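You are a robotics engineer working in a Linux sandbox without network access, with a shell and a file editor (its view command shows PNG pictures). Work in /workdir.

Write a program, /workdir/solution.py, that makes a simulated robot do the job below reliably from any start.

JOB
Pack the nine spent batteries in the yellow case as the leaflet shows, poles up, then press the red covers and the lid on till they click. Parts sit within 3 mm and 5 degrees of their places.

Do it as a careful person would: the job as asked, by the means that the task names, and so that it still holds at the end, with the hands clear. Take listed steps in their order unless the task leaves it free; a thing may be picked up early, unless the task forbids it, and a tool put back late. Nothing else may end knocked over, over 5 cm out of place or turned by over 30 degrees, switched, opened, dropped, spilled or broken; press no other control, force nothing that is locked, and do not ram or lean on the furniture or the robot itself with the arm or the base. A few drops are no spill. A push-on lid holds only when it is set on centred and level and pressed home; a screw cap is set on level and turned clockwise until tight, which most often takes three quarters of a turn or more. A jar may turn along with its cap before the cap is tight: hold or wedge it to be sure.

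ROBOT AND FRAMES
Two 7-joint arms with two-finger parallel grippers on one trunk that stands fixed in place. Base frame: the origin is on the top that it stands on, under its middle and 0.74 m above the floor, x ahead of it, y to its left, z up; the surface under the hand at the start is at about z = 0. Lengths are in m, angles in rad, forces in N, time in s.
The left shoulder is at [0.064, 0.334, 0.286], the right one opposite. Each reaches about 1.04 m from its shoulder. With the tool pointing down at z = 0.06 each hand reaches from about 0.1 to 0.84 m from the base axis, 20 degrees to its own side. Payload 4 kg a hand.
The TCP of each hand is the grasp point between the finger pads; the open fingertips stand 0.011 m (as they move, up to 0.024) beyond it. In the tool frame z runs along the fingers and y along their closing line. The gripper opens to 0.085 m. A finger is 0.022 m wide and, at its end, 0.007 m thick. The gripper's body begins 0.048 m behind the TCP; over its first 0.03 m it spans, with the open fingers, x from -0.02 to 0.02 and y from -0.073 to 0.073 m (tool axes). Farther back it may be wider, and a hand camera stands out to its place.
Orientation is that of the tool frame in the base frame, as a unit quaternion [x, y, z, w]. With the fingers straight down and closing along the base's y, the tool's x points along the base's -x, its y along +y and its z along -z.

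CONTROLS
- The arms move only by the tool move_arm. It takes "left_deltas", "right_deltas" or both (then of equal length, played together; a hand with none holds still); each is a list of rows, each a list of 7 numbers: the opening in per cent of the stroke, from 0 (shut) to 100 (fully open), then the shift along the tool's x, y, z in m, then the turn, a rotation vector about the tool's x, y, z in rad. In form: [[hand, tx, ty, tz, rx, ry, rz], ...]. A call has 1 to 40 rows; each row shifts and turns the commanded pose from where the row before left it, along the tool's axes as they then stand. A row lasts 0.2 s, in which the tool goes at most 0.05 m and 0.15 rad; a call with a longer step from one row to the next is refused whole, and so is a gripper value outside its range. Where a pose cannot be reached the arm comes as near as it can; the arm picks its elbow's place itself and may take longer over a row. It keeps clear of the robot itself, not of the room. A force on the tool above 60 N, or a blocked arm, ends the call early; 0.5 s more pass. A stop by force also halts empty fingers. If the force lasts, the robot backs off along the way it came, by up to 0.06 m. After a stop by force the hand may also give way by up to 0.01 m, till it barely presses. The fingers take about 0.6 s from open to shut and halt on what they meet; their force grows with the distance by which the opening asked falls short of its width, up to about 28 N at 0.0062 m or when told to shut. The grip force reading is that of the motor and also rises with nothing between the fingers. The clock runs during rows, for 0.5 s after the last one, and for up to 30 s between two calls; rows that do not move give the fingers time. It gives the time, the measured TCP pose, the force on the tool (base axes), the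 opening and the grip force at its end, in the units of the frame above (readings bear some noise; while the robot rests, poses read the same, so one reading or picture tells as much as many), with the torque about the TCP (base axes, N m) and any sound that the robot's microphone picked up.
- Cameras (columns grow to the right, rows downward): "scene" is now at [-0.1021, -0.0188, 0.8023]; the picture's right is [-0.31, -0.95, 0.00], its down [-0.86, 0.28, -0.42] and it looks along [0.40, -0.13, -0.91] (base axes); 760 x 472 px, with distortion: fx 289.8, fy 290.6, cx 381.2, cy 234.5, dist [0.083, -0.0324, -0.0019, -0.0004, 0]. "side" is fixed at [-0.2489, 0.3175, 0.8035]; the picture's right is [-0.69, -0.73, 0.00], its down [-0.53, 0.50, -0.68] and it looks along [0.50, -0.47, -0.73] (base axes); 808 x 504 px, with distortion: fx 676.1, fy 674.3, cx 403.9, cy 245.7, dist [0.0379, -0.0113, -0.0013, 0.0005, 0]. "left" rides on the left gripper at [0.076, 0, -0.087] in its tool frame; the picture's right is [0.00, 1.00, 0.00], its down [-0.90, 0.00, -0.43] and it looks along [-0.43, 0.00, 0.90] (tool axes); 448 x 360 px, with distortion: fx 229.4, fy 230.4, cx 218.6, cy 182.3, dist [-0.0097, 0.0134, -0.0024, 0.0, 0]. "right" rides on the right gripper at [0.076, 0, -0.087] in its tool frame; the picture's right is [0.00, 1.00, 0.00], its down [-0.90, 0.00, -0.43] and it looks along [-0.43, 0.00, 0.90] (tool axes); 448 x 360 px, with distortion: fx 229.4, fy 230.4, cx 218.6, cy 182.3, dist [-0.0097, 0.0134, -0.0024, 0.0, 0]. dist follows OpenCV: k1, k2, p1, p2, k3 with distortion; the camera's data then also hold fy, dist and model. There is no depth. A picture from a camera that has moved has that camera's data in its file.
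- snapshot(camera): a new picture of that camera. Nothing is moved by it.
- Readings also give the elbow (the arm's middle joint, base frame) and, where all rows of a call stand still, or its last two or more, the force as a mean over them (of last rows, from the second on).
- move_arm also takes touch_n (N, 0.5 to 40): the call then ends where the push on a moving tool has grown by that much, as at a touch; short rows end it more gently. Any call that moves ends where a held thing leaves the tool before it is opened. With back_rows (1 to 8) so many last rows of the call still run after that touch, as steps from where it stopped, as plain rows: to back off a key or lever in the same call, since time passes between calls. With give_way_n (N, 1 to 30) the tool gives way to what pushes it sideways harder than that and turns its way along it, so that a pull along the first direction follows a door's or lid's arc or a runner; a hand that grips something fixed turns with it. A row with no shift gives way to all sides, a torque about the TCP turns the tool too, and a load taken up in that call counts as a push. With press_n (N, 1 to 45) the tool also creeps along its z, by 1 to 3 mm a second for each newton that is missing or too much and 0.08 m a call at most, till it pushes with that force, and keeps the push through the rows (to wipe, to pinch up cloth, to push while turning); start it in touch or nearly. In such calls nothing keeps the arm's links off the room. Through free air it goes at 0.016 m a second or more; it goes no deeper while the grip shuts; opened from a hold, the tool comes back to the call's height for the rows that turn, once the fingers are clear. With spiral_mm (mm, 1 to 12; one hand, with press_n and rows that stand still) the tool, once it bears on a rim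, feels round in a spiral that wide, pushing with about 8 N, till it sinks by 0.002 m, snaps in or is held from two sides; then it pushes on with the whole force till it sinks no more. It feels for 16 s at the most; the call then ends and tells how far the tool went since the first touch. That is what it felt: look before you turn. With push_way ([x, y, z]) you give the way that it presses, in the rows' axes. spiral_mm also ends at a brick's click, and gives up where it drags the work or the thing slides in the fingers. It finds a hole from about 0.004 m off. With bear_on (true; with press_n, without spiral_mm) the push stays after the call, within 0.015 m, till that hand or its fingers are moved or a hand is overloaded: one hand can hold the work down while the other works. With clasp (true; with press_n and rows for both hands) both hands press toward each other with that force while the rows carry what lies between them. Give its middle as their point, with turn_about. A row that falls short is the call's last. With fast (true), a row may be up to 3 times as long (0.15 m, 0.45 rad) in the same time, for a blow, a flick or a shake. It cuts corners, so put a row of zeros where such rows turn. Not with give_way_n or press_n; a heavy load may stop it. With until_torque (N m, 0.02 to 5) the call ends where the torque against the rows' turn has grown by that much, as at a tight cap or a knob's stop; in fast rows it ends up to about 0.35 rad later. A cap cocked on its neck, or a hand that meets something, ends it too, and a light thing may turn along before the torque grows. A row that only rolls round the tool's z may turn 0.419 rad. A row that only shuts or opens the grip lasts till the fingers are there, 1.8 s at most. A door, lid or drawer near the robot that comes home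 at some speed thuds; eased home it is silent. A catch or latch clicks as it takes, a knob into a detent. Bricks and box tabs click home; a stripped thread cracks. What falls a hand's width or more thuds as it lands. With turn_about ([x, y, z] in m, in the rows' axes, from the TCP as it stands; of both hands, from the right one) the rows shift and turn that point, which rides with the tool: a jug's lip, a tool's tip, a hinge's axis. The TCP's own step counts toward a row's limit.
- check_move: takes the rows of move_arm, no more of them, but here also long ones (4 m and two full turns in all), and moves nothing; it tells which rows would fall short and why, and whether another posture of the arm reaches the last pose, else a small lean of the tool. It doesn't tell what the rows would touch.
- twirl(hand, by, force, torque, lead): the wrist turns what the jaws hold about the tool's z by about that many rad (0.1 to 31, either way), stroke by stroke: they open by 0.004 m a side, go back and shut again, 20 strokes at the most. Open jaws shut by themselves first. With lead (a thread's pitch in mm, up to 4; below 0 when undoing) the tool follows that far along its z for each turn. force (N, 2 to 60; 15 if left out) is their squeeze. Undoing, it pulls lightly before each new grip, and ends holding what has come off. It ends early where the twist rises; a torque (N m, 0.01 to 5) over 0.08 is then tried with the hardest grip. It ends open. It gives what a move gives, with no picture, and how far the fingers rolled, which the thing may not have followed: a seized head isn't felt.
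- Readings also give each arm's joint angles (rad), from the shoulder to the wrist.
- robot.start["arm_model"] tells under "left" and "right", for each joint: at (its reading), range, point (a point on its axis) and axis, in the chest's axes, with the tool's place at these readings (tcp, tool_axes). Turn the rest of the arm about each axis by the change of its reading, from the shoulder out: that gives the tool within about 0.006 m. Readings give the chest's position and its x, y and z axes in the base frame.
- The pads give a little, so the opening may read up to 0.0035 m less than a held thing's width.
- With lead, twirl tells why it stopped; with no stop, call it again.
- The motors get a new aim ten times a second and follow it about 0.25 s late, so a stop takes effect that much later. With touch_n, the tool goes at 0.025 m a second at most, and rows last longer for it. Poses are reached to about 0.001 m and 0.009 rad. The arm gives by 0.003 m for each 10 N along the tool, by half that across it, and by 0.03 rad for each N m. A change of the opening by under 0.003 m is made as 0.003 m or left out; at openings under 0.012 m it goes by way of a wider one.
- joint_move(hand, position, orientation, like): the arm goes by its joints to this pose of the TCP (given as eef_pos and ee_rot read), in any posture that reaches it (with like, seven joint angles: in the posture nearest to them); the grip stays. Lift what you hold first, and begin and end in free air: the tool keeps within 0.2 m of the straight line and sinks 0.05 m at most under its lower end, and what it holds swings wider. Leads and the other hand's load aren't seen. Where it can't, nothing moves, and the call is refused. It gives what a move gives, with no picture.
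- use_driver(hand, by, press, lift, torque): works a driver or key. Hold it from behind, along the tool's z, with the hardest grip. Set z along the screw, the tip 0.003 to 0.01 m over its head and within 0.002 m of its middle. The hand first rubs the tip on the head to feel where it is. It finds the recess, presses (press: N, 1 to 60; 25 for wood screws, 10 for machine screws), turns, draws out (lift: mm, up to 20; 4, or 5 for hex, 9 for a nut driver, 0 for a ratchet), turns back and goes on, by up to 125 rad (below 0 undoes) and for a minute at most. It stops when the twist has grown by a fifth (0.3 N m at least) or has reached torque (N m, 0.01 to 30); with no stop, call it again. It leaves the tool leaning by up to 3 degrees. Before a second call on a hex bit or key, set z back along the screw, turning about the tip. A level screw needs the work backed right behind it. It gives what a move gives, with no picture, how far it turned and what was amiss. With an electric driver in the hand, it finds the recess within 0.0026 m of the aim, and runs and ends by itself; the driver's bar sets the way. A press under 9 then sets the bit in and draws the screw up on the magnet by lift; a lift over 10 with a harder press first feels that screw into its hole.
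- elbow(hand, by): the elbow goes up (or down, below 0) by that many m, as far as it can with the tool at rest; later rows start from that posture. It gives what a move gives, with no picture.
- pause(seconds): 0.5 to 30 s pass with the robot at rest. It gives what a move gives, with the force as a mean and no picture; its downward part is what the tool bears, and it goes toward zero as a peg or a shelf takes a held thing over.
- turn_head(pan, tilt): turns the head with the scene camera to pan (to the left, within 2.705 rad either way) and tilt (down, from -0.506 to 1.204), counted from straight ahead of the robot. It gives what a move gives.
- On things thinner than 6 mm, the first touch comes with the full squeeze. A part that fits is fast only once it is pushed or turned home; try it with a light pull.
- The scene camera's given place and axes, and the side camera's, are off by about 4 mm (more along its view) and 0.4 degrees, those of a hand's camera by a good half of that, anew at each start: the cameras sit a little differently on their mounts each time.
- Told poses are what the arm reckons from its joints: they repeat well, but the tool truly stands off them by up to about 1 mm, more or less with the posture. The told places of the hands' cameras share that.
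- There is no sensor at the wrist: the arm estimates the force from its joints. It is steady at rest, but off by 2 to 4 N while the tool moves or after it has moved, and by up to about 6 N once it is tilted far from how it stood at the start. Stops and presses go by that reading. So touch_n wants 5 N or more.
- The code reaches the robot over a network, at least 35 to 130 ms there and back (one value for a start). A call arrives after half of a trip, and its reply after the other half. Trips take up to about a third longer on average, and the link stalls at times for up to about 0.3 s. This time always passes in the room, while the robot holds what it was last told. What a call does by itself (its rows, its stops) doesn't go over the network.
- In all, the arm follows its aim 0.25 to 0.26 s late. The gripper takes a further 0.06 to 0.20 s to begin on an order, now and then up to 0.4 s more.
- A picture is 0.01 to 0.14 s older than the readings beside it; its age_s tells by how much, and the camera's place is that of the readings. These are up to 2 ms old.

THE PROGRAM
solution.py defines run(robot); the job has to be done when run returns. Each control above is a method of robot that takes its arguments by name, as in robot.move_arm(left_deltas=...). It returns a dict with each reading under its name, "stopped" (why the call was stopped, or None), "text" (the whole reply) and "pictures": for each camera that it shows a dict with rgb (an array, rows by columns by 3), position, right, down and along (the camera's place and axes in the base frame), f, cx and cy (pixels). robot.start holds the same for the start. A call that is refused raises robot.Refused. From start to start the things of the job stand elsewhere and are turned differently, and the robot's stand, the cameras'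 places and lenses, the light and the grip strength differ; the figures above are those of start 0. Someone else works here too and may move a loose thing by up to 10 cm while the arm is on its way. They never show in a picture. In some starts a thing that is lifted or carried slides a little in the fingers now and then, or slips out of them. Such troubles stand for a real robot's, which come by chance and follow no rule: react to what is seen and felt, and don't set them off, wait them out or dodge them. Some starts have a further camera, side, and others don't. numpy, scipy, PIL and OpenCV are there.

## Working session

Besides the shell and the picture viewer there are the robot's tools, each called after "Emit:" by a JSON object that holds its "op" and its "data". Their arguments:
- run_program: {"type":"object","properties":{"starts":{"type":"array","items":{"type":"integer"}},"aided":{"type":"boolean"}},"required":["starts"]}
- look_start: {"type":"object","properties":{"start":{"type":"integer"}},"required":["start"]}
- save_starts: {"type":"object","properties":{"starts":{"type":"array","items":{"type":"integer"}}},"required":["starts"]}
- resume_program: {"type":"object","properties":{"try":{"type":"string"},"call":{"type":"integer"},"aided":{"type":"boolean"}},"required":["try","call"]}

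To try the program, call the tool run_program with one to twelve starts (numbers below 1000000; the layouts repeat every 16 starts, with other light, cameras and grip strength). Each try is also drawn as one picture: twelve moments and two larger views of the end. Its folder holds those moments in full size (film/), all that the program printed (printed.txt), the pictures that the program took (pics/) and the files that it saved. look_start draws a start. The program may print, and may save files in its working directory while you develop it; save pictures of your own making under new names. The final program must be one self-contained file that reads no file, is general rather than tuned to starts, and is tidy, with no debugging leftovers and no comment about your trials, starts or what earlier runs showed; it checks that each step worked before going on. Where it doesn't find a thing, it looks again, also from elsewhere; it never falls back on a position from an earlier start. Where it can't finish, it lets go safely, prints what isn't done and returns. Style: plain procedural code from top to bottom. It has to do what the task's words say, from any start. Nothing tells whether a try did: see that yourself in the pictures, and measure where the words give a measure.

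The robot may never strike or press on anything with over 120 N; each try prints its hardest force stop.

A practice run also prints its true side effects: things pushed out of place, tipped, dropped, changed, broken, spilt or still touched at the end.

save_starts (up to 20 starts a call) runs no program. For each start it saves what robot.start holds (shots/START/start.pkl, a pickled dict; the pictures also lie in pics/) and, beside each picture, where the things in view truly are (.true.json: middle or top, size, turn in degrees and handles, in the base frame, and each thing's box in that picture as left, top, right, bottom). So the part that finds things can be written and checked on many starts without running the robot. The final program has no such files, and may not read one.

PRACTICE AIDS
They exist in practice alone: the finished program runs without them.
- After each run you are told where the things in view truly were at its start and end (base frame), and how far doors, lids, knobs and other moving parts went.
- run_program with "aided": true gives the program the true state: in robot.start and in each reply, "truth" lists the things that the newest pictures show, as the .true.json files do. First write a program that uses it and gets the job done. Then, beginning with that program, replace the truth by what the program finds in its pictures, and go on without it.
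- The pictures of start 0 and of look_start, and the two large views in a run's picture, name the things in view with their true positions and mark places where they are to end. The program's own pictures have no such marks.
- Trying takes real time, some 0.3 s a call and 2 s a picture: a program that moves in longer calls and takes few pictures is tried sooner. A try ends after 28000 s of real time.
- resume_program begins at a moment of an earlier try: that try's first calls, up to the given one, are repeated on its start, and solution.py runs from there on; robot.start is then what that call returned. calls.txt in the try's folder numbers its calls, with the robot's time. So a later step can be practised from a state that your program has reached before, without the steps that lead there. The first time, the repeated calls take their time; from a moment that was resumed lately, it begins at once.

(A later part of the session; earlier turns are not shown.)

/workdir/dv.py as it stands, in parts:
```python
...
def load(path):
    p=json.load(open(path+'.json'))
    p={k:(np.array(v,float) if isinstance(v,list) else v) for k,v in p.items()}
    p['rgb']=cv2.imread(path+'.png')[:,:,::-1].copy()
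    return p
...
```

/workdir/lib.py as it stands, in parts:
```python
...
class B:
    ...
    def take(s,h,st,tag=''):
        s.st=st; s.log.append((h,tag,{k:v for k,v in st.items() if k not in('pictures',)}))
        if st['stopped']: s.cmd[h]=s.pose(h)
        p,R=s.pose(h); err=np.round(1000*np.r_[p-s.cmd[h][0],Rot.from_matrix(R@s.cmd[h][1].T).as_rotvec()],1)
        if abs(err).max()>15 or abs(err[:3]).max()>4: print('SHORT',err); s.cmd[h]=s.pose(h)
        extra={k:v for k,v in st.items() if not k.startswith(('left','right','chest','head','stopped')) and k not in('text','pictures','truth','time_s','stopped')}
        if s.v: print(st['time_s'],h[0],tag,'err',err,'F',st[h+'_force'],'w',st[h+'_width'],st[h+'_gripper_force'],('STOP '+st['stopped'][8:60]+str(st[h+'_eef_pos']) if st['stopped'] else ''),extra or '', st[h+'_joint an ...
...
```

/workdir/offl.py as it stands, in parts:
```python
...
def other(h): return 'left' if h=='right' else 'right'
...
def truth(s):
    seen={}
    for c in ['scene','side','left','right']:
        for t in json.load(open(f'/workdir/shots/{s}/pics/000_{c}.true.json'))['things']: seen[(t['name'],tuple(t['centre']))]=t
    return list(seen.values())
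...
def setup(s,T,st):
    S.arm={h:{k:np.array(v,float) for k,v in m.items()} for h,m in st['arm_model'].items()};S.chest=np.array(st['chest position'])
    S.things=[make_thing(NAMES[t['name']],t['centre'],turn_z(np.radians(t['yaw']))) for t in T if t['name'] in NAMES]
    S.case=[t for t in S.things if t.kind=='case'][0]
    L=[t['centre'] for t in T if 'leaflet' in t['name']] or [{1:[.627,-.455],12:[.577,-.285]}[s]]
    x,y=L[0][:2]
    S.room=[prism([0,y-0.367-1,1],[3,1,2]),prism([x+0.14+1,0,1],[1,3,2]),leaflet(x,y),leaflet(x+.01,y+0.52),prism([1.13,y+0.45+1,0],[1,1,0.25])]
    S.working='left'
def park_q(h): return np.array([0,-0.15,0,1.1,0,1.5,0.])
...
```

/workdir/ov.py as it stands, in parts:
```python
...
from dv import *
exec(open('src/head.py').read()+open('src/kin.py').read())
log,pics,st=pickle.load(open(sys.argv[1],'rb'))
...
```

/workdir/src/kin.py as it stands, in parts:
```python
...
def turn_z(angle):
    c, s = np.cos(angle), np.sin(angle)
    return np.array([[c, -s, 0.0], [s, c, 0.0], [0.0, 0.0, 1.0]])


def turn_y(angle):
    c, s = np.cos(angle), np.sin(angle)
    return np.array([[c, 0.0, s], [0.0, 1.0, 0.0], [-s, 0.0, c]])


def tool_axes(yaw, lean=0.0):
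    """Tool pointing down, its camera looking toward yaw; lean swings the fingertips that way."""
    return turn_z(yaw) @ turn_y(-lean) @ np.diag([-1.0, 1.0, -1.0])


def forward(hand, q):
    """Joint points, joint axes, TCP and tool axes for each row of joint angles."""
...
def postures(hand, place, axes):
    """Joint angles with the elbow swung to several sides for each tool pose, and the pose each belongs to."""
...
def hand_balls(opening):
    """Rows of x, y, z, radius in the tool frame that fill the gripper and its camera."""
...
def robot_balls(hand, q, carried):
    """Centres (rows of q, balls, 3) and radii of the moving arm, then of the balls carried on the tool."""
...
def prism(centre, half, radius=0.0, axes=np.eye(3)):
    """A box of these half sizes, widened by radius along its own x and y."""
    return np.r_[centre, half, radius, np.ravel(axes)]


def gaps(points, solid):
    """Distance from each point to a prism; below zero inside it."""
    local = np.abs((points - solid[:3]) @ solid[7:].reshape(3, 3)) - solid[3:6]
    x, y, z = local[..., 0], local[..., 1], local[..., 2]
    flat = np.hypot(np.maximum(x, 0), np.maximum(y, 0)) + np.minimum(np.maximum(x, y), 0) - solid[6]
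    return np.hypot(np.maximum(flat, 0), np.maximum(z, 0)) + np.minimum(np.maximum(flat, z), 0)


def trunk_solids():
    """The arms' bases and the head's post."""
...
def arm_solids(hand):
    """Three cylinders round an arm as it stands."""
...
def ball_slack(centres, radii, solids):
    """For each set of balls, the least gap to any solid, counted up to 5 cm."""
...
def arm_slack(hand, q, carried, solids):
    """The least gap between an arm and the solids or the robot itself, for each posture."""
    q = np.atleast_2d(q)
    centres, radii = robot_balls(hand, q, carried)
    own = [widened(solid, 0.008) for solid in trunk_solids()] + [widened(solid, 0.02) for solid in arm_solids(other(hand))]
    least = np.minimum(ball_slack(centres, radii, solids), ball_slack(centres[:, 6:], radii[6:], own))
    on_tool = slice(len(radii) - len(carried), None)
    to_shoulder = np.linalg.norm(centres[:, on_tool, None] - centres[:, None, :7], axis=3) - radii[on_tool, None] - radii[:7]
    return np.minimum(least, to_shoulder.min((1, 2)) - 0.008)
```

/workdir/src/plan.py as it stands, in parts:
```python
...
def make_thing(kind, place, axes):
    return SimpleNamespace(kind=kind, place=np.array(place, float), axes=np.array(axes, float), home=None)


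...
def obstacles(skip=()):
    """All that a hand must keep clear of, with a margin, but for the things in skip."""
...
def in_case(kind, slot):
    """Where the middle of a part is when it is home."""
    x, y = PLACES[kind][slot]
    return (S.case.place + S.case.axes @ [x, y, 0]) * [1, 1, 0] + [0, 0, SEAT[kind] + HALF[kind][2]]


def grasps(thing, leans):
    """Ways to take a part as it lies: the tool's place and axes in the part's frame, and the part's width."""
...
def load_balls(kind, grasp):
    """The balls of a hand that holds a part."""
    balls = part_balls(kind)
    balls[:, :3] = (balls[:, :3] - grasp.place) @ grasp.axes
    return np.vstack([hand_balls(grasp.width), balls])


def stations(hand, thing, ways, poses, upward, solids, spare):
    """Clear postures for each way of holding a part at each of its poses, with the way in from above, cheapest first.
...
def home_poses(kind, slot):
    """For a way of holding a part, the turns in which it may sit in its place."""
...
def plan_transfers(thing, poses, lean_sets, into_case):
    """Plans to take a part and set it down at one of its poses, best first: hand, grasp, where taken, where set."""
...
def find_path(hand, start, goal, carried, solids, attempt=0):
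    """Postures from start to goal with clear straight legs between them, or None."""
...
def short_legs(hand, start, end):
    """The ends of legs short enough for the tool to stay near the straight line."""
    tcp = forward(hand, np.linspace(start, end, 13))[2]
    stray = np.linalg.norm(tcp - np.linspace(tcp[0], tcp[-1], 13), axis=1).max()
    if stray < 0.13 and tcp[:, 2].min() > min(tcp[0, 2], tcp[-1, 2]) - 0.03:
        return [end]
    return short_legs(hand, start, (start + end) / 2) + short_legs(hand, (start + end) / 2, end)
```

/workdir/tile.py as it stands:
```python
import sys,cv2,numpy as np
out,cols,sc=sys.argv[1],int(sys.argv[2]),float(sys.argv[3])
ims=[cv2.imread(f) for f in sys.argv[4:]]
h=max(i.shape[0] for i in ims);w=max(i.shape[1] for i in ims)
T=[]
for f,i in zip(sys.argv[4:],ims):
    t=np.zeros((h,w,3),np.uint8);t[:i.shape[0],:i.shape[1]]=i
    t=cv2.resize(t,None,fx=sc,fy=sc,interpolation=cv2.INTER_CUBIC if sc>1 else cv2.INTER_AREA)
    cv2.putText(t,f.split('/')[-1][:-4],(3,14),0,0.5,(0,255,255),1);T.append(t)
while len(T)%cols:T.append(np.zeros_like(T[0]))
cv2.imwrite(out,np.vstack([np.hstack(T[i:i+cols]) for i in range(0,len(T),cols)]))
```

View /workdir/v/a.png

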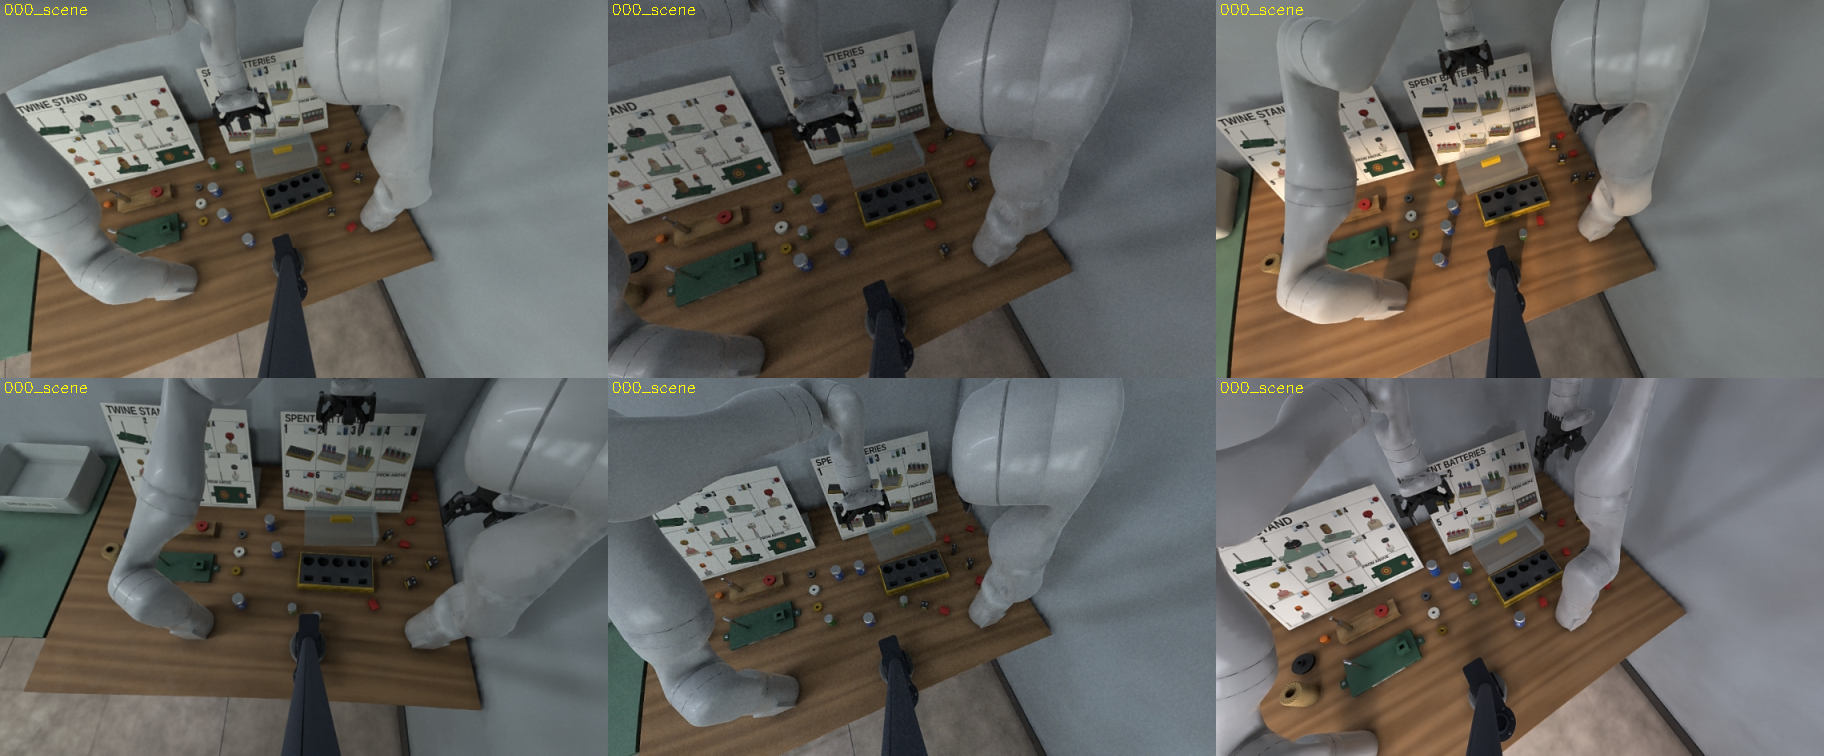

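```bash
cd /workdir; python3 tile.py v/b.png 4 1 runs/003_start0/pics/0{03,05,08,11,13,17,19,23,25,29,31,33,36,38,40}_left.png runs/003_start0/pics/0{44,46,48,51}_right.png
```

```text
(no output)
```

View /workdir/v/b.png

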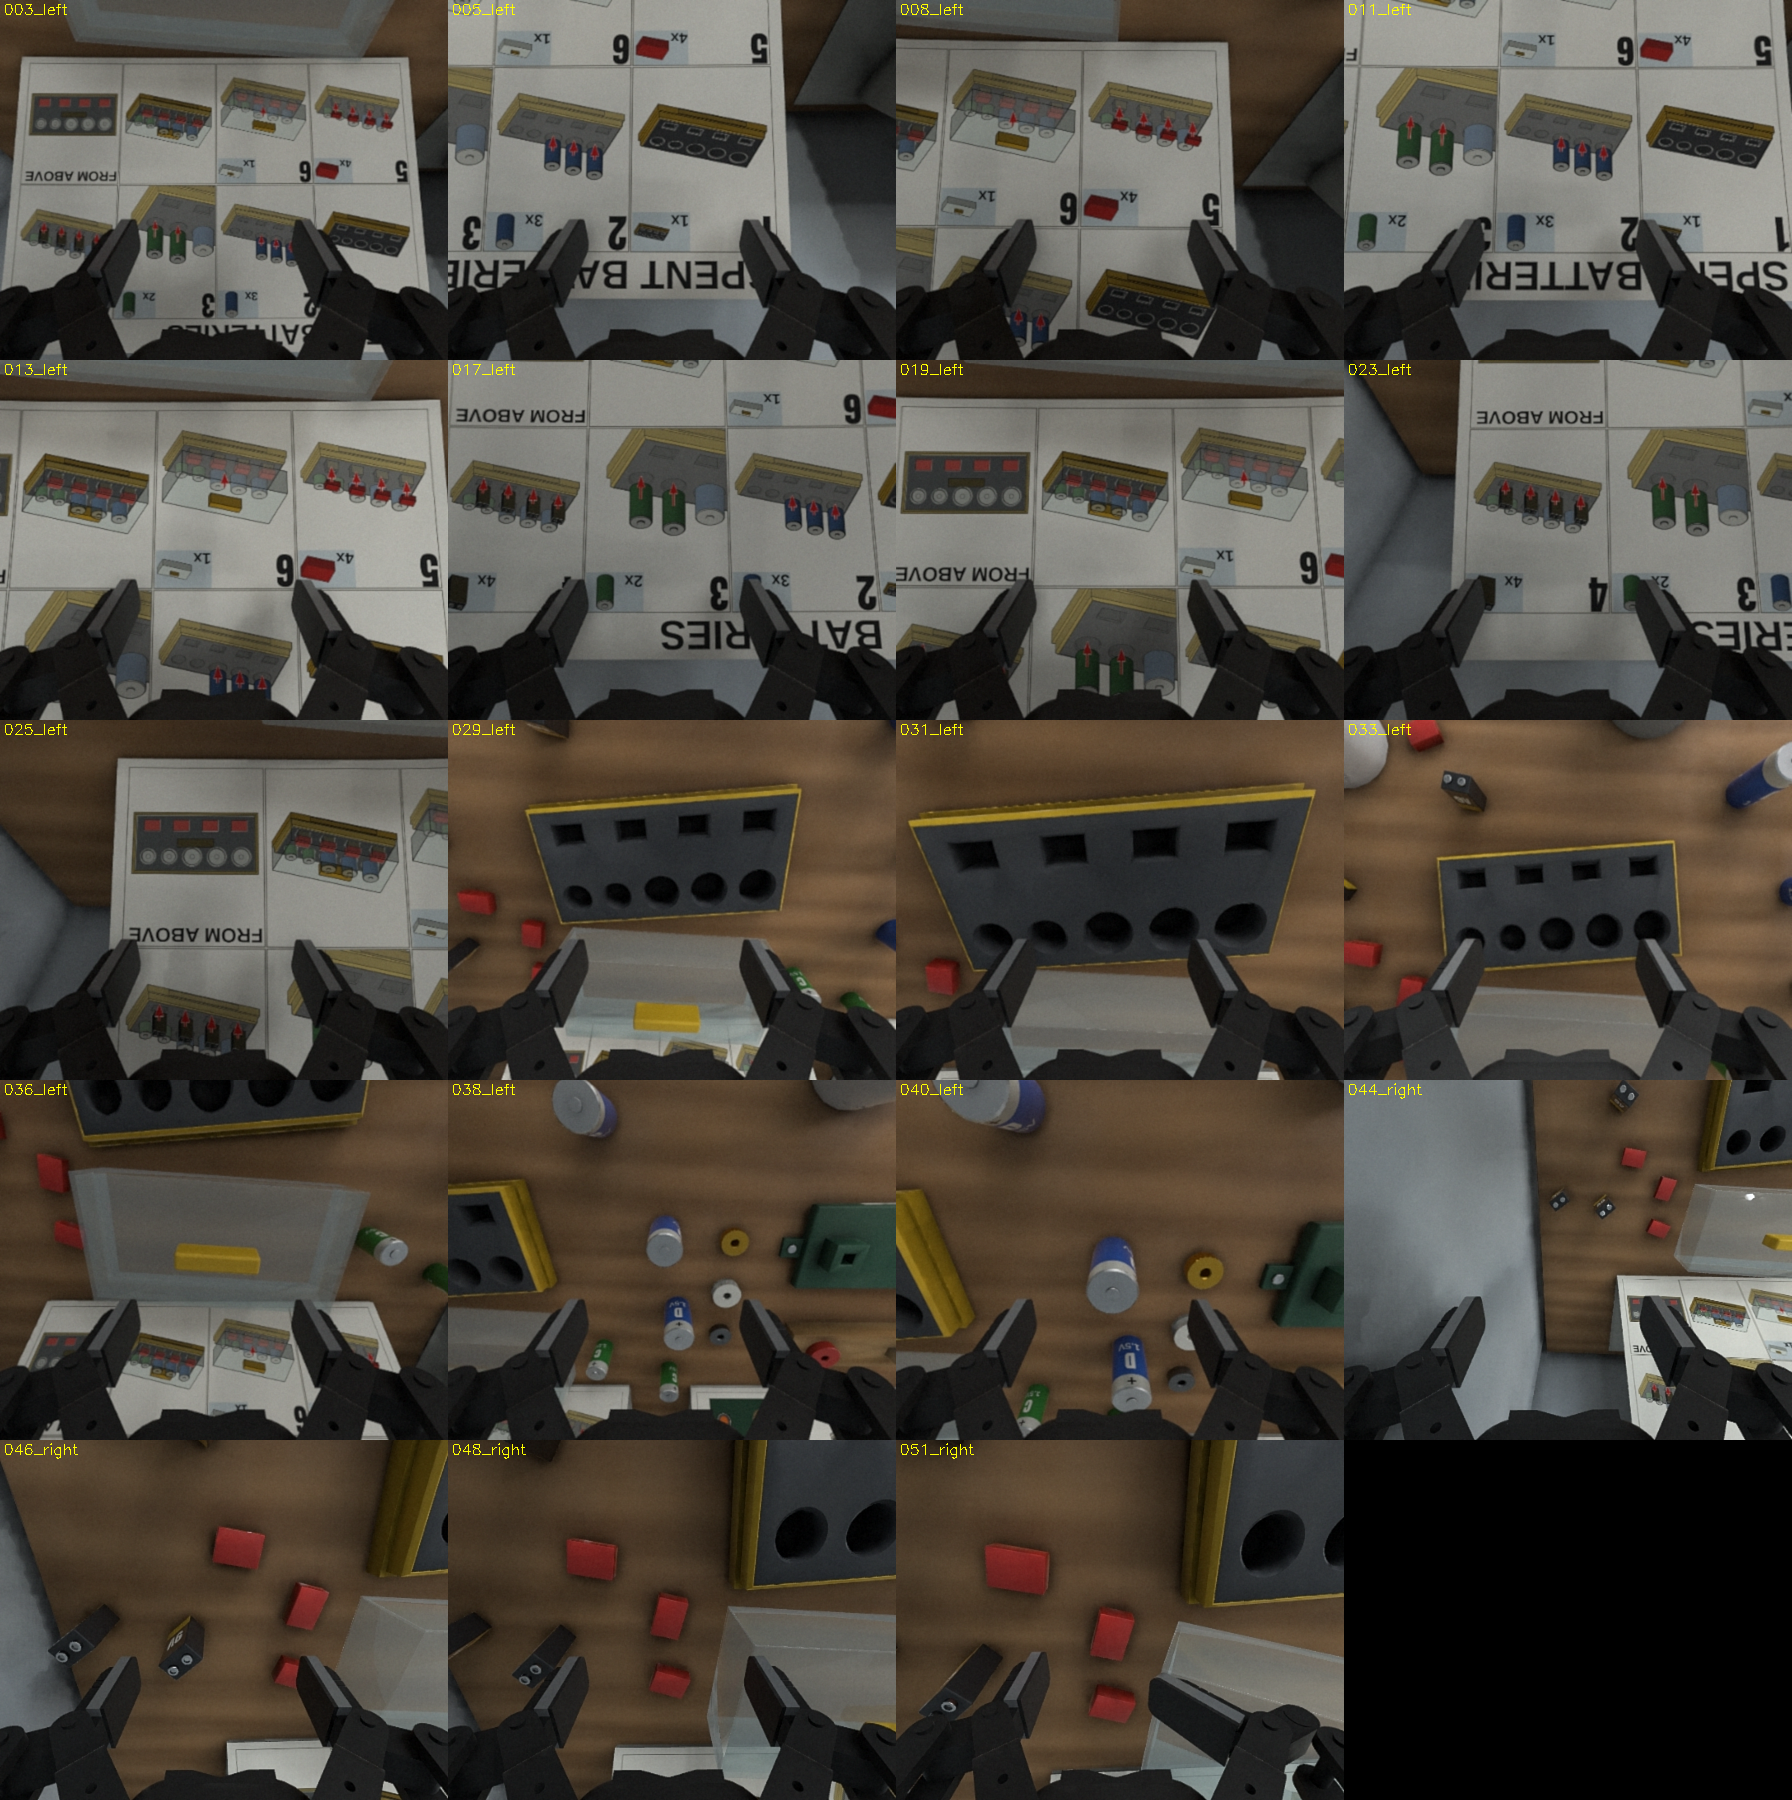

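```bash
cd /workdir; cat > dbg.py <<'E'
exec(open('offl.py').read().split("if __name__")[0])
s=0
st=pickle.load(open(f'shots/{s}/start.pkl','rb')); setup(s,truth(s),st)
S.q={h:park_q(h) for h in HANDS}
for h in HANDS:
    print(h,forward(h,S.q[h])[0][0],forward(h,S.q[h])[2]); print(S.arm[h]['range'].T)
th=[t for t in S.things if t.kind=='large cell'][1]
sol=obstacles([th]); ways=grasps(th,[0])
for h in HANDS:
    takes=stations(h,th,ways,lambda w:[(th.place,th.axes)],False,sol,.018)
    sets=stations(h,th,ways[:1],home_poses('large cell',0),True,sol,.009)
    print(h,len(takes),len(sets),[round(t.cost,2) for t in takes[:3]],[round(t.cost,2) for t in sets[:3]])
    q,i=postures(h,np.array([[.25,0,.06]]),tool_axes(0)[None]);print(q)
    if len(q):
      c,r=robot_balls(h,q,hand_balls(.05))
      for so in sol+trunk_solids()+arm_solids(other(h)):
        g=(gaps(c,so)-r).min(1)
        if g.min()<.03: print(so[:7],g)
E
python3 dbg.py
```

```text
left [[ 0.06   0.33   0.158]
 [ 0.06   0.335  0.286]
 [ 0.029  0.342  0.494]
 [-0.003  0.335  0.702]
 [ 0.167  0.329  0.823]
 [ 0.253  0.329  0.885]
 [ 0.36   0.329  0.756]] [[0.45  0.329 0.646]]
[[-3.054 -2.199 -3.054  0.035 -3.054 -2.042 -3.054]
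 [ 3.054  2.199  3.054  2.531  3.054  2.042  3.054]]
right [[ 0.06  -0.33   0.158]
 [ 0.06  -0.335  0.286]
 [ 0.029 -0.342  0.494]
 [-0.003 -0.335  0.702]
 [ 0.167 -0.329  0.823]
 [ 0.253 -0.329  0.885]
 [ 0.36  -0.329  0.756]] [[ 0.45  -0.329  0.646]]
[[-3.054 -2.199 -3.054  0.035 -3.054 -2.042 -3.054]
 [ 3.054  2.199  3.054  2.531  3.054  2.042  3.054]]
left 0 14 [] [np.float64(1.62), np.float64(1.62), np.float64(1.62)]
[[ 1.045  0.562 -0.     2.058  0.     0.522  2.096]
 [ 0.553  0.694 -0.711  2.04   0.73   0.677  1.395]
 [ 1.559  0.653  0.733  2.078 -0.709  0.675  2.793]
 [ 0.321  0.957 -1.179  2.032  1.108  1.005  1.051]
 [ 1.819  0.901  1.229  2.086 -1.064  1.007  3.139]]
[1.13  1.345 0.    1.    1.    0.258 0.008] [-0.007  0.002 -0.008  0.007 -0.005]
[ 0.234 -0.097  0.017  0.12   0.06   0.019  0.002] [0.003 0.003 0.003 0.003 0.003]
[-0.058  0.     0.46   0.     0.     0.35   0.02 ] [ 0.136  0.136  0.071  0.136 -0.028]
[0.055 0.33  0.13  0.005 0.    0.13  0.047] [-0.026 -0.026 -0.026 -0.026 -0.026]
right 90 29 [np.float64(0.0), np.float64(0.0), np.float64(0.0)] [np.float64(1.19), np.float64(1.19), np.float64(1.19)]
[[ 1.045  0.562 -0.     2.058  0.     0.522  2.096]
 [ 1.559  0.653  0.733  2.078 -0.708  0.676  2.793]
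 [ 0.553  0.694 -0.711  2.04   0.73   0.676  1.394]
 [ 1.819  0.901  1.229  2.086 -1.064  1.007  3.139]
 [ 0.321  0.956 -1.179  2.032  1.108  1.005  1.051]]
[ 0.234 -0.097  0.017  0.12   0.06   0.019  0.002] [0.003 0.003 0.003 0.003 0.003]
[-0.058  0.     0.46   0.     0.     0.35   0.02 ] [ 0.136  0.071  0.136 -0.028  0.136]
[ 0.055 -0.33   0.13   0.005  0.     0.13   0.047] [-0.026 -0.026 -0.026 -0.026 -0.026]
```

```bash
cd /workdir; python3 - <<'E'
import re
s=open('src/kin.py').read()
s=s.replace("least = np.minimum(ball_slack(centres, radii, solids), ball_slack(centres[:, 6:], radii[6:], own))","least = np.minimum(ball_slack(centres[:, 2:], radii[2:], solids), ball_slack(centres[:, 6:], radii[6:], own))")
open('src/kin.py','w').write(s)
s=open('offl.py').read()
s=s.replace("[1,1,0.25]","[1,1,0.21]")
open('offl.py','w').write(s)
E
python3 offl.py 0 1 2 3 4 5 6 7 8 9 10 11 12 13 14 15
python3 - <<'E'
exec(open('/workdir/offl.py').read().split("if __name__")[0])
for s in range(16):
    T=truth(s); st=pickle.load(open(f'/workdir/shots/{s}/start.pkl','rb'))
    print(s,[(t['centre'][:2],t['yaw']) for t in T if 'leaflet' in t['name'] or 'case' in t['name']],len(T),st['left_eef_pos'],st['right_eef_pos'],st['head pan, tilt'])
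E
```

```text
0 lar:r0/1.9/22 lar:r0/1.4/22 lar:r0/1.6/22 med:r0/2.2/22 med:l0/2.3/22 blo:l12/3.2/22 blo:l24/4.7/22 blo:l12/3.2/22 blo:l12/3.3/22 cov:l0/1.9/22 cov:NONE[ 0.05  -0.241] cov:l0/1.5/22 cov:l0/1.8/32 lid:l0/0.2/22 3
1 lar:r0/3.1/22 lar:r0/1.9/22 lar:r12/3.7/22 med:r0/1.8/23 med:r36/5.8/22 blo:r12/3.8/22 blo:r12/3.4/22 blo:r0/2.4/22 blo:r0/1.8/22 cov:r12/3.4/22 cov:r0/2.2/22 cov:r12/2.8/22 cov:r0/1.4/22 lid:r0/0.3/22 3
2 lar:l0/1.4/22 lar:l0/1.4/22 lar:r0/2.0/22 med:r0/2.1/22 med:r0/2.2/22 blo:r0/1.9/22 blo:l12/3.9/22 blo:r36/7.3/22 blo:l12/3.8/22 cov:r0/2.4/22 cov:l0/2.0/22 cov:r0/3.0/22 cov:l24/5.0/32 lid:l0/0.2/22 3
3 lar:r0/2.0/22 lar:r0/1.4/22 lar:r0/1.5/22 med:l0/2.3/22 med:l0/1.7/22 blo:r0/2.4/22 blo:r0/2.6/22 blo:l12/4.7/32 blo:l12/3.0/22 cov:l0/1.6/22 cov:r36/6.2/22 cov:r12/2.9/22 cov:r12/3.6/22 lid:r0/0.2/22 3
4 lar:r12/3.1/22 lar:r0/1.5/22 lar:r0/1.4/22 med:r12/3.0/22 med:r24/4.6/22 blo:l0/2.4/22 blo:l12/3.5/22 blo:l12/4.0/33 blo:l0/2.3/32 cov:l0/2.3/22 cov:r0/2.0/22 cov:r0/2.3/22 cov:NONE[ 0.548 -0.369] lid:r0/0.2/22 4
5 lar:l0/1.4/22 lar:r0/1.9/22 lar:r0/1.5/22 med:r0/2.3/22 med:r0/2.5/22 blo:l12/3.7/22 blo:l12/3.1/22 blo:l36/6.6/22 blo:l0/1.9/23 cov:l0/1.3/22 cov:r0/2.6/22 cov:l0/2.2/22 cov:r12/5.4/33 lid:r0/0.2/22 5
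6 lar:l0/1.5/22 lar:l0/1.4/22 lar:l0/1.4/22 med:l0/1.9/22 med:r12/3.8/22 blo:l0/2.4/22 blo:l0/2.4/X2 blo:r24/4.8/22 blo:l0/2.3/22 cov:l0/2.0/32 cov:l12/3.2/XX cov:l0/2.1/X2 cov:l24/4.2/22 lid:l0/0.2/22 7
7 lar:l0/1.4/22 lar:r12/3.1/22 lar:l0/1.9/22 med:l0/1.8/22 med:l0/2.5/22 blo:l0/2.7/X2 blo:r0/2.4/22 blo:l24/4.8/22 blo:r12/4.2/22 cov:r12/3.1/23 cov:NONE[ 0.151 -0.381] cov:l12/3.3/22 cov:l0/1.4/22 lid:l0/0.2/22 5
8 lar:l0/1.4/22 lar:l0/2.2/22 lar:l0/1.7/22 med:l0/1.7/22 med:l0/1.8/23 blo:l0/2.8/22 blo:r24/5.1/22 blo:r0/2.3/22 blo:l12/3.7/22 cov:r12/4.0/22 cov:l0/1.9/22 cov:r0/2.5/22 cov:l0/2.2/32 lid:l0/0.2/22 3
9 lar:l0/1.3/22 lar:l0/1.5/22 lar:l0/2.3/22 med:l0/1.7/22 med:l0/1.7/22 blo:r0/2.5/22 blo:r12/3.3/22 blo:r12/3.9/22 blo:r0/2.6/22 cov:r0/2.3/23 cov:l24/5.2/22 cov:l36/5.7/22 cov:r0/2.6/22 lid:r0/0.2/22 3
10 lar:l0/1.3/22 lar:l0/1.5/22 lar:l0/1.4/22 med:l0/1.8/22 med:r0/2.9/22 blo:l0/2.2/22 blo:l12/3.4/22 blo:l12/3.3/22 blo:NONE[ 0.194 -0.48 ] cov:l24/4.1/22 cov:l12/2.7/22 cov:r0/2.8/22 cov:r12/3.4/22 lid:r0/0.3/22 4
11 lar:l0/1.4/22 lar:l0/1.4/22 lar:r0/1.9/22 med:r0/2.1/22 med:l0/2.3/22 blo:l12/3.5/22 blo:l0/1.9/22 blo:l12/3.4/32 blo:l12/4.1/X2 cov:l0/2.0/32 cov:r0/2.0/22 cov:r12/5.0/X2 cov:r12/3.1/22 lid:r0/0.2/22 5
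12 lar:l0/1.4/22 lar:l0/1.4/22 lar:l0/1.7/23 med:l12/3.0/22 med:l12/3.4/22 blo:r12/6.1/22 blo:r24/4.4/22 blo:r24/4.7/22 blo:r36/6.5/22 cov:NONE[ 0.079 -0.505] cov:l24/5.9/23 cov:l24/5.8/33 cov:r24/4.7/22 lid:l12/1.9/22 5
13 lar:l0/1.3/22 lar:l0/1.4/22 lar:l0/1.4/22 med:l0/1.7/22 med:l0/2.2/22 blo:r0/2.4/22 blo:r0/2.3/22 blo:r0/3.2/22 blo:l12/3.5/22 cov:l0/1.5/22 cov:NONE[ 0.169 -0.452] cov:l12/3.1/32 cov:NONE[ 0.134 -0.368] lid:l0/0.1/22 3
14 lar:l0/1.4/22 lar:l0/1.4/22 lar:l0/1.4/22 med:l0/2.9/22 med:l0/1.9/22 blo:r0/2.4/22 blo:l0/2.3/22 blo:l12/3.0/22 blo:r36/6.4/22 cov:r0/2.1/22 cov:l12/3.4/22 cov:r12/3.7/22 cov:l0/2.2/33 lid:l0/0.2/22 4
15 lar:l0/1.3/22 lar:l0/1.4/22 lar:l0/1.5/22 med:l0/2.5/23 med:l12/3.3/22 blo:l24/4.4/22 blo:r12/4.2/22 blo:r24/4.9/22 cov:l24/5.8/X2 cov:r12/4.1/22 cov:r12/4.1/22 cov:r12/2.7/22 lid:r0/0.8/22 5
0 [([0.234, -0.097], -86.0), ([0.389, -0.095], -94.0), ([0.577, -0.105], -90.0)] 16 [0.3764, -0.0001, 0.2554] [0.2963, -0.3509, 0.3014] [-0.314, 1.14]
1 [([0.302, -0.479], -89.0), ([0.443, -0.455], -90.0)] 16 [0.3746, -0.0359, 0.2541] [0.1727, -0.6617, 0.3098] [-0.607, 0.984]
2 [([0.3, -0.15], -93.0), ([0.451, -0.159], -91.0), ([0.627, -0.155], -90.0)] 16 [0.3748, -0.0295, 0.2724] [0.2554, -0.3826, 0.3377] [-0.407, 1.054]
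3 [([0.238, -0.105], -90.0), ([0.38, -0.072], -87.0), ([0.569, -0.094], -90.0)] 16 [0.5371, -0.0809, 0.2915] [0.2801, -0.3651, 0.2598] [-0.337, 1.101]
4 [([0.236, -0.08], -91.0), ([0.4, -0.095], -88.0), ([0.577, -0.105], -90.0)] 16 [0.5386, -0.0722, 0.2848] [0.2759, -0.3687, 0.2553] [0.044, 1.145]
5 [([0.241, -0.1], -88.0), ([0.386, -0.108], -89.0), ([0.577, -0.105], -90.0)] 16 [0.3728, -0.0514, 0.2831] [0.2754, -0.3687, 0.3016] [-0.269, 1.107]
6 [([0.242, -0.1], -90.0), ([0.396, -0.066], -93.0), ([0.577, -0.105], -90.0)] 16 [0.5432, 0.0065, 0.3182] [0.2871, -0.3585, 0.3434] [-0.12, 1.175]
7 [([0.235, -0.085], -93.0), ([0.387, -0.151], -89.0), ([0.577, -0.105], -90.0)] 16 [0.5412, -0.0471, 0.2859] [0.2668, -0.3746, 0.2457] [-0.365, 1.122]
8 [([0.251, -0.073], -89.0), ([0.393, -0.105], -90.0), ([0.577, -0.105], -90.0)] 16 [0.3763, -0.0076, 0.2772] [0.3878, -0.381, 0.3121] [-0.365, 1.077]
9 [([0.301, -0.104], -89.0), ([0.443, -0.105], -90.0), ([0.627, -0.105], -90.0)] 16 [0.3758, -0.0181, 0.3513] [0.2947, -0.3532, 0.2477] [-0.372, 1.096]
10 [([0.289, -0.164], -93.0), ([0.443, -0.176], -87.0), ([0.625, -0.16], -90.0)] 16 [0.3729, -0.0512, 0.2506] [0.2784, -0.3662, 0.2997] [-0.363, 1.061]
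11 [([0.234, -0.079], -85.0), ([0.393, -0.105], -90.0), ([0.577, -0.105], -90.0)] 16 [0.5362, -0.0879, 0.2517] [0.2932, -0.3544, 0.2806] [-0.475, 1.033]
12 [([0.25, -0.283], -91.0), ([0.392, -0.295], -88.0)] 16 [0.4505, -0.0897, 0.254] [0.4124, -0.4869, 0.2914] [-0.559, 1.03]
13 [([0.273, -0.149], -89.0), ([0.433, -0.112], -83.0), ([0.622, -0.136], -89.0)] 16 [0.3685, -0.0734, 0.3152] [0.3054, -0.3444, 0.2515] [-0.599, 1.201]
14 [([0.211, -0.131], -95.0), ([0.367, -0.077], -93.0), ([0.572, -0.137], -89.0)] 16 [0.5434, -0.0033, 0.3048] [0.2883, -0.3586, 0.2757] [-0.04, 0.972]
15 [([0.288, -0.255], -90.0), ([0.442, -0.312], -88.0), ([0.623, -0.247], -91.0)] 16 [0.5412, -0.0498, 0.3153] [0.3571, -0.5245, 0.3146] [-0.368, 1.061]
```

```bash
cd /workdir; cat > dbg.py <<'E'
exec(open('offl.py').read().split("if __name__")[0])
for s,xy in [(0,(.05,-.241)),(4,(.548,-.369)),(7,(.151,-.381)),(10,(.194,-.48)),(12,(.079,-.505)),(13,(.169,-.452)),(13,(.134,-.368)),(6,(-.012,-.237))]:
    st=pickle.load(open(f'shots/{s}/start.pkl','rb')); setup(s,truth(s),st)
    S.q={h:park_q(h) for h in HANDS}
    th=[t for t in S.things if np.hypot(*(t.place[:2]-xy))<.005][0]
    order=list(PLACES)
    S.things=[t for t in S.things if t.kind=='case' or order.index(t.kind)>=order.index(th.kind)]
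    print(s,th.kind,xy,'yaw',np.degrees(np.arctan2(th.axes[1,0],th.axes[0,0])).round(),'wall',S.room[0][1]+1,'near',[(t.kind,(t.place-th.place)[:2]) for t in S.things if t is not th and np.hypot(*(t.place-th.place)[:2])<.1])
    sol=obstacles([th]); A=th.axes
    for dy in (0,-20,20):
      th.axes=turn_z(np.radians(dy))@A
      out=[]
      for lean in (0,12,24,36,45,52):
        ways=grasps(th,np.radians([lean,-lean] if lean else [0]))
        for h in HANDS:
            takes=stations(h,th,ways,lambda w:[(th.place,th.axes)],False,sol,.014)
            if takes: out.append(f'{h[0]}{lean}:{len(takes)}/{takes[0].cost:.1f}')
      print('  ',dy,out)
E
python3 dbg.py
```

```text
0 cover (0.05, -0.241) yaw 112.0 wall -0.472 near []
   0 ['l45:5/4.2', 'r45:4/5.0', 'l52:5/4.3', 'r52:4/4.8']
   -20 ['l24:5/1.5', 'l36:2/2.4', 'r36:1/4.1']
   20 ['l24:5/2.2', 'l36:13/3.2', 'r36:8/3.7', 'l45:18/3.4', 'r45:11/3.4', 'l52:9/3.4', 'r52:6/3.5']
4 cover (0.548, -0.369) yaw -3.0 wall -0.472 near []
   0 []
   -20 []
   20 ['r0:3/0.3']
7 cover (0.151, -0.381) yaw -18.0 wall -0.472 near [('cover', array([0.046, 0.054]))]
   0 []
   -20 ['l36:10/3.2', 'l45:14/3.2', 'r45:9/4.1', 'l52:7/3.3', 'r52:4/3.8']
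   20 ['r36:5/2.7', 'r45:5/2.6', 'r52:5/3.0']
10 block (0.194, -0.48) yaw 85.0 wall -0.5270000000000001 near []
   0 ['l45:6/3.6', 'l52:4/4.4']
   -20 ['l24:5/2.3', 'l36:12/1.9', 'l45:7/2.4', 'l52:7/3.0', 'r52:1/4.1']
   20 []
12 cover (0.079, -0.505) yaw 128.0 wall -0.6519999999999999 near []
   0 ['l45:6/4.7', 'l52:7/3.3']
   -20 ['r36:2/3.5', 'r45:3/3.2', 'r52:5/3.3']
   20 []
13 cover (0.169, -0.452) yaw -83.0 wall -0.5030000000000001 near [('cover', array([-0.035,  0.084]))]
   0 []
   -20 ['l36:2/3.8', 'l45:7/2.7', 'l52:4/2.9']
   20 ['r36:5/4.0', 'r45:5/3.7', 'r52:5/3.7']
13 cover (0.134, -0.368) yaw 123.0 wall -0.5030000000000001 near [('cover', array([ 0.035, -0.084]))]
   0 []
   -20 ['l36:12/5.3', 'r36:1/4.4', 'r45:5/4.3', 'r52:5/4.3']
   20 []
6 cover (-0.012, -0.237) yaw -15.0 wall -0.472 near []
   0 ['l12:5/1.1', 'l24:16/1.5', 'l36:6/2.1', 'r36:3/2.3', 'l45:5/2.6', 'r45:3/2.4', 'l52:4/3.0', 'r52:3/2.7']
   -20 ['l12:5/1.1', 'l24:9/1.3', 'l36:10/1.9', 'r36:5/2.1', 'l45:10/2.4', 'r45:8/2.4', 'l52:7/2.9', 'r52:5/2.7']
   20 ['l12:6/1.1', 'l24:4/1.7', 'l36:2/2.5', 'r36:3/2.6', 'l45:4/3.9', 'r45:5/2.7', 'r52:5/3.0']
```

```bash
cd /workdir; cat > src/motion.py <<'E'
# ---------------------------------------------------------------- moving

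def other(hand):
    return HANDS[1 - HANDS.index(hand)]


def joints(hand):
    return np.array(S.now[hand + '_joint angles'])


def tool_pose(hand):
    return np.array(S.now[hand + '_eef_pos']), Rotation.from_quat(S.now[hand + '_ee_rot']).as_matrix()


def play(hand, steps, **options):
    """Runs rows of shifts and turns with the opening that the hand has been given."""
    opening = float(np.clip(100 * S.opening[hand] / STROKE, 0, 100))
    S.now = S.robot.move_arm(**{hand + '_deltas': [[opening, *map(float, step)] for step in steps]}, **options)


def set_opening(hand, opening):
    if opening != S.opening[hand]:
        S.opening[hand] = opening
        play(hand, np.zeros((1, 6)))


def move(hand, place, axes, step=0.03, **options):
    """Takes the tool straight to a pose and tells whether it got there."""
    start, start_axes = tool_pose(hand)
    turn = Rotation.from_matrix(start_axes.T @ axes).as_rotvec()
    count = int(min(38, max(np.linalg.norm(place - start) / step, np.linalg.norm(turn) / 0.1))) + 1
    turned = start_axes @ Rotation.from_rotvec(np.arange(count)[:, None] * turn / count).as_matrix()
    steps = np.hstack([(place - start) @ turned, np.tile(turn, (count, 1))]) / count
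    play(hand, np.vstack([steps, np.zeros((1, 6))]), **options)
    return not S.now['stopped'] and np.linalg.norm(tool_pose(hand)[0] - place) < 0.003


def shift(hand, by, step=0.03, **options):
    place, axes = tool_pose(hand)
    return move(hand, place + by, axes, step, **options)


def travel(hand, goal, carried, solids):
    """Takes an arm through free air to a posture and tells whether it got there."""
    for attempt in range(4):
        path = find_path(hand, joints(hand), goal, carried, solids, attempt)
        if path is not None and follow(hand, path):
            return True
    return False


def follow(hand, path):
    for posture in [end for start, goal in zip(path, path[1:]) for end in short_legs(hand, start, goal)]:
        _, _, tcp, tool = forward(hand, posture)
        try:
            S.now = S.robot.joint_move(hand=hand, position=tcp[0].tolist(), like=posture.tolist(),
                                       orientation=Rotation.from_matrix(tool[0]).as_quat().tolist())
        except S.robot.Refused:
            return False
        if S.now['stopped'] or np.abs(joints(hand) - posture).max() > 0.1:
            return False
    return True
E
cat > exp1.py <<'E'
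import pickle,sys,time,json
for f in ('head','kin','plan','motion'): exec(open(f'/workdir/src/{f}.py').read())
np.set_printoptions(precision=4,suppress=True,linewidth=200)
NAMES={'large round battery':'large cell','medium round battery':'medium cell','block battery':'block','pole cover':'cover','battery case lid':'lid','battery case':'case'}
PARK=np.array([0,-0.15,0,0.8,0,1.4,0.])
LOG=[]
class Spy:
    def __init__(s,r): s.r=r; s.start=r.start; s.Refused=r.Refused; s.n=0
    def __getattr__(s,name):
        def call(**k):
            s.n+=1
            try: r=getattr(s.r,name)(**k)
            except s.r.Refused as e: print('REFUSED',name,e); raise
            if name!='snapshot':
                h=k.get('hand') or ('left' if 'left_deltas' in k else 'right')
                extra={a:v for a,v in r.items() if not a.startswith(('left','right','chest','head','stopped')) and a not in('text','pictures','truth','time_s','stopped')}
                if S.verbose or r['stopped'] or extra: print(s.n,r['time_s'],name,h[0],r[h+'_eef_pos'],'F',r[h+'_force'],'w',r[h+'_width'],r[h+'_gripper_force'],r['stopped'] or '',extra or '')
            return r
        return call
def leaflet(x,y):
    return prism(np.array([x,y,0.133])+turn_y(-0.94)@[0,0,-0.1],[0.164,0.21,0.1],0,turn_y(-0.94))
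def snap(cam,tag=''):
    r=S.robot.snapshot(camera=cam); T=r['truth']; T=T['things'] if isinstance(T,dict) else T
    LOG.append((cam,tag,r['pictures'][cam],{k:v for k,v in S.now.items() if k not in('pictures','truth')},T)); return T
def near(T,kind,p):
    c=[t for t in T if NAMES.get(t['name'])==kind]
    return min(c,key=lambda t:np.linalg.norm(np.array(t['centre'])-p)) if c else None
def begin(robot):
    S.robot=Spy(robot); S.now=st=robot.start; S.verbose=False
    S.arm={h:{k:np.array(v,float) for k,v in m.items()} for h,m in st['arm_model'].items()};S.chest=np.array(st['chest position'])
    S.opening={h:STROKE for h in HANDS}; S.working='left'
def world(T):
    seen={(t['name'],tuple(t['centre'])):t for t in T}; T=list(seen.values())
    S.things=[make_thing(NAMES[t['name']],t['centre'],turn_z(np.radians(t['yaw']))) for t in T if t['name'] in NAMES]
    S.case=[t for t in S.things if t.kind=='case'][0]
    for t in S.things: t.place[2]=HALF[t.kind][2]
    L=[t['centre'] for t in T if 'leaflet' in t['name']] or [[.627,-.455] if S.case.place[1]<-.4 else [.577,-.285]]
    x,y=L[0][:2]
    S.room=[prism([0,y-0.367-1,1],[3,1,2]),prism([x+0.14+1,0,1],[1,3,2]),leaflet(x,y),leaflet(x+.01,y+0.52),prism([1.13,y+0.45+1,0],[1,1,0.21])]
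def park(h):
    if np.abs(joints(h)-PARK).max()>.1: assert travel(h,PARK,hand_balls(S.opening[h]),obstacles())
def save(): pickle.dump((LOG,{k:v for k,v in S.robot.start.items() if k!='pictures'}),open('log.pkl','wb'))
def upd(th,t): th.place[:2]=t['centre'][:2]; th.axes=turn_z(np.radians(t['yaw']))
def fetch(th,slot,leans=[[0],[-12,12],[-24,24,-36,36]],only=None):
    now=S.now; S.now=dict(now); 
    for h in HANDS: S.now[h+'_joint angles']=PARK
    pl=plan_transfers(th,home_poses(th.kind,slot),leans,True); S.now=now
    pl=[p for p in pl if only is None or only(p)]
    if not pl: return None
    p=pl[0];h=p.hand; park(other(h)); S.working=h
    set_opening(h,p.way.width+PICK_SPARE[th.kind])
    if not travel(h,p.take.q,hand_balls(S.opening[h]),obstacles()): return None
    move(h,p.take.place+p.take.out,p.take.axes); t=near(snap(h,'hover '+th.kind),th.kind,th.place)
    if np.linalg.norm(t['centre'][:2]-th.place[:2])>.003: print('MOVED at hover',th.place,t); upd(th,t); return fetch(th,slot,leans,only)
    move(h,p.take.place+p.take.out*.45,p.take.axes); t=near(snap(h,'near '+th.kind),th.kind,th.place)
    if np.linalg.norm(t['centre'][:2]-th.place[:2])>.003: print('MOVED at near',th.place,t); upd(th,t); move(h,p.take.place+p.take.out,p.take.axes); return fetch(th,slot,leans,only)
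    move(h,p.take.place,p.take.axes,0.01); snap(h,'around '+th.kind)
    set_opening(h,0); t0=near(snap(h,'shut '+th.kind),th.kind,th.place); w=S.now[h+'_width']; p0,R0=tool_pose(h)
    shift(h,p.take.out); t1=near(snap(h,'lifted '+th.kind),th.kind,tool_pose(h)[0]); p1,R1=tool_pose(h)
    if not travel(h,p.put.q,load_balls(th.kind,p.way),obstacles([th])): print('NO PATH')
    shift(h,np.zeros(3)); t2=near(snap(h,'over '+th.kind),th.kind,tool_pose(h)[0]); p2,R2=tool_pose(h)
    print(th.kind,h,'lean',np.degrees(np.arccos(-p.take.axes[2,2])).round(),'w',w,S.now[h+'_width'],[ (np.round(1000*R.T@(t['centre']-q)),t['tilt']) if t else None for t,q,R in((t0,p0,R0),(t1,p1,R1),(t2,p2,R2))],'yaw',t2 and t2['yaw'])
    p.truth=t2
    return p
E
cat > solution.py <<'E'
exec(open('/workdir/exp1.py').read())
def run(robot):
    begin(robot)
    T=robot.start['truth']; T=T['things'] if isinstance(T,dict) else T
    world(T)
    S.case.place[:2]=0.2339,-0.0967; S.case.axes=turn_z(-1.4988)
    try:
        for h in HANDS: park(h)
        snap('scene','parked')
        for slot,th in enumerate([t for t in S.things if t.kind=='block']):
            p=fetch(th,slot); h=p.hand
            up=np.array([0,0,MOUTH['block']-SEAT['block']+.004])
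            move(h,p.put.place+up,p.put.axes); snap(h,'mouth block')
            S.verbose=True
            move(h,p.put.place-[0,0,.002],p.put.axes,.005,touch_n=6); print('left to go',tool_pose(h)[0]-p.put.place)
            if tool_pose(h)[0][2]-p.put.place[2]>.004:
                play(h,np.zeros((2,6)),press_n=10,spiral_mm=4,push_way=(p.put.axes.T@[0,0,-1.]).tolist()); print(S.now['text'][:400])
                move(h,np.r_[tool_pose(h)[0][:2],p.put.place[2]-.002],p.put.axes,.005,touch_n=8); print('left to go',tool_pose(h)[0]-p.put.place)
            S.verbose=False
            snap(h,'seated block')
            set_opening(h,p.way.width+RELEASE_SPARE); shift(h,p.put.out); print(near(snap(h,'left block'),'block',in_case('block',slot)),in_case('block',slot))
            th.place=in_case('block',slot);th.axes=S.case.axes;th.home=slot
        S.verbose=True
        th=[t for t in S.things if t.kind=='cover' and t.place[0]>.3][0]
        p=fetch(th,0); h=p.hand
        up=np.array([0,0,MOUTH['cover']-SEAT['cover']+.004])
        move(h,p.put.place+up,p.put.axes); snap(h,'mouth cover')
        print('target',p.put.place)
        for i in range(5):
            shift(h,np.array([0,0,-.02 if i==0 else -.01]),.002,touch_n=6); print(S.now['text'][:700]); print(near(snap(h,'press cover'),'cover',in_case('cover',0)))
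        set_opening(h,p.way.width+RELEASE_SPARE); shift(h,p.put.out); print(near(snap(h,'left cover'),'cover',in_case('cover',0)))
    finally: save()
E
```

```text
(no output)
```

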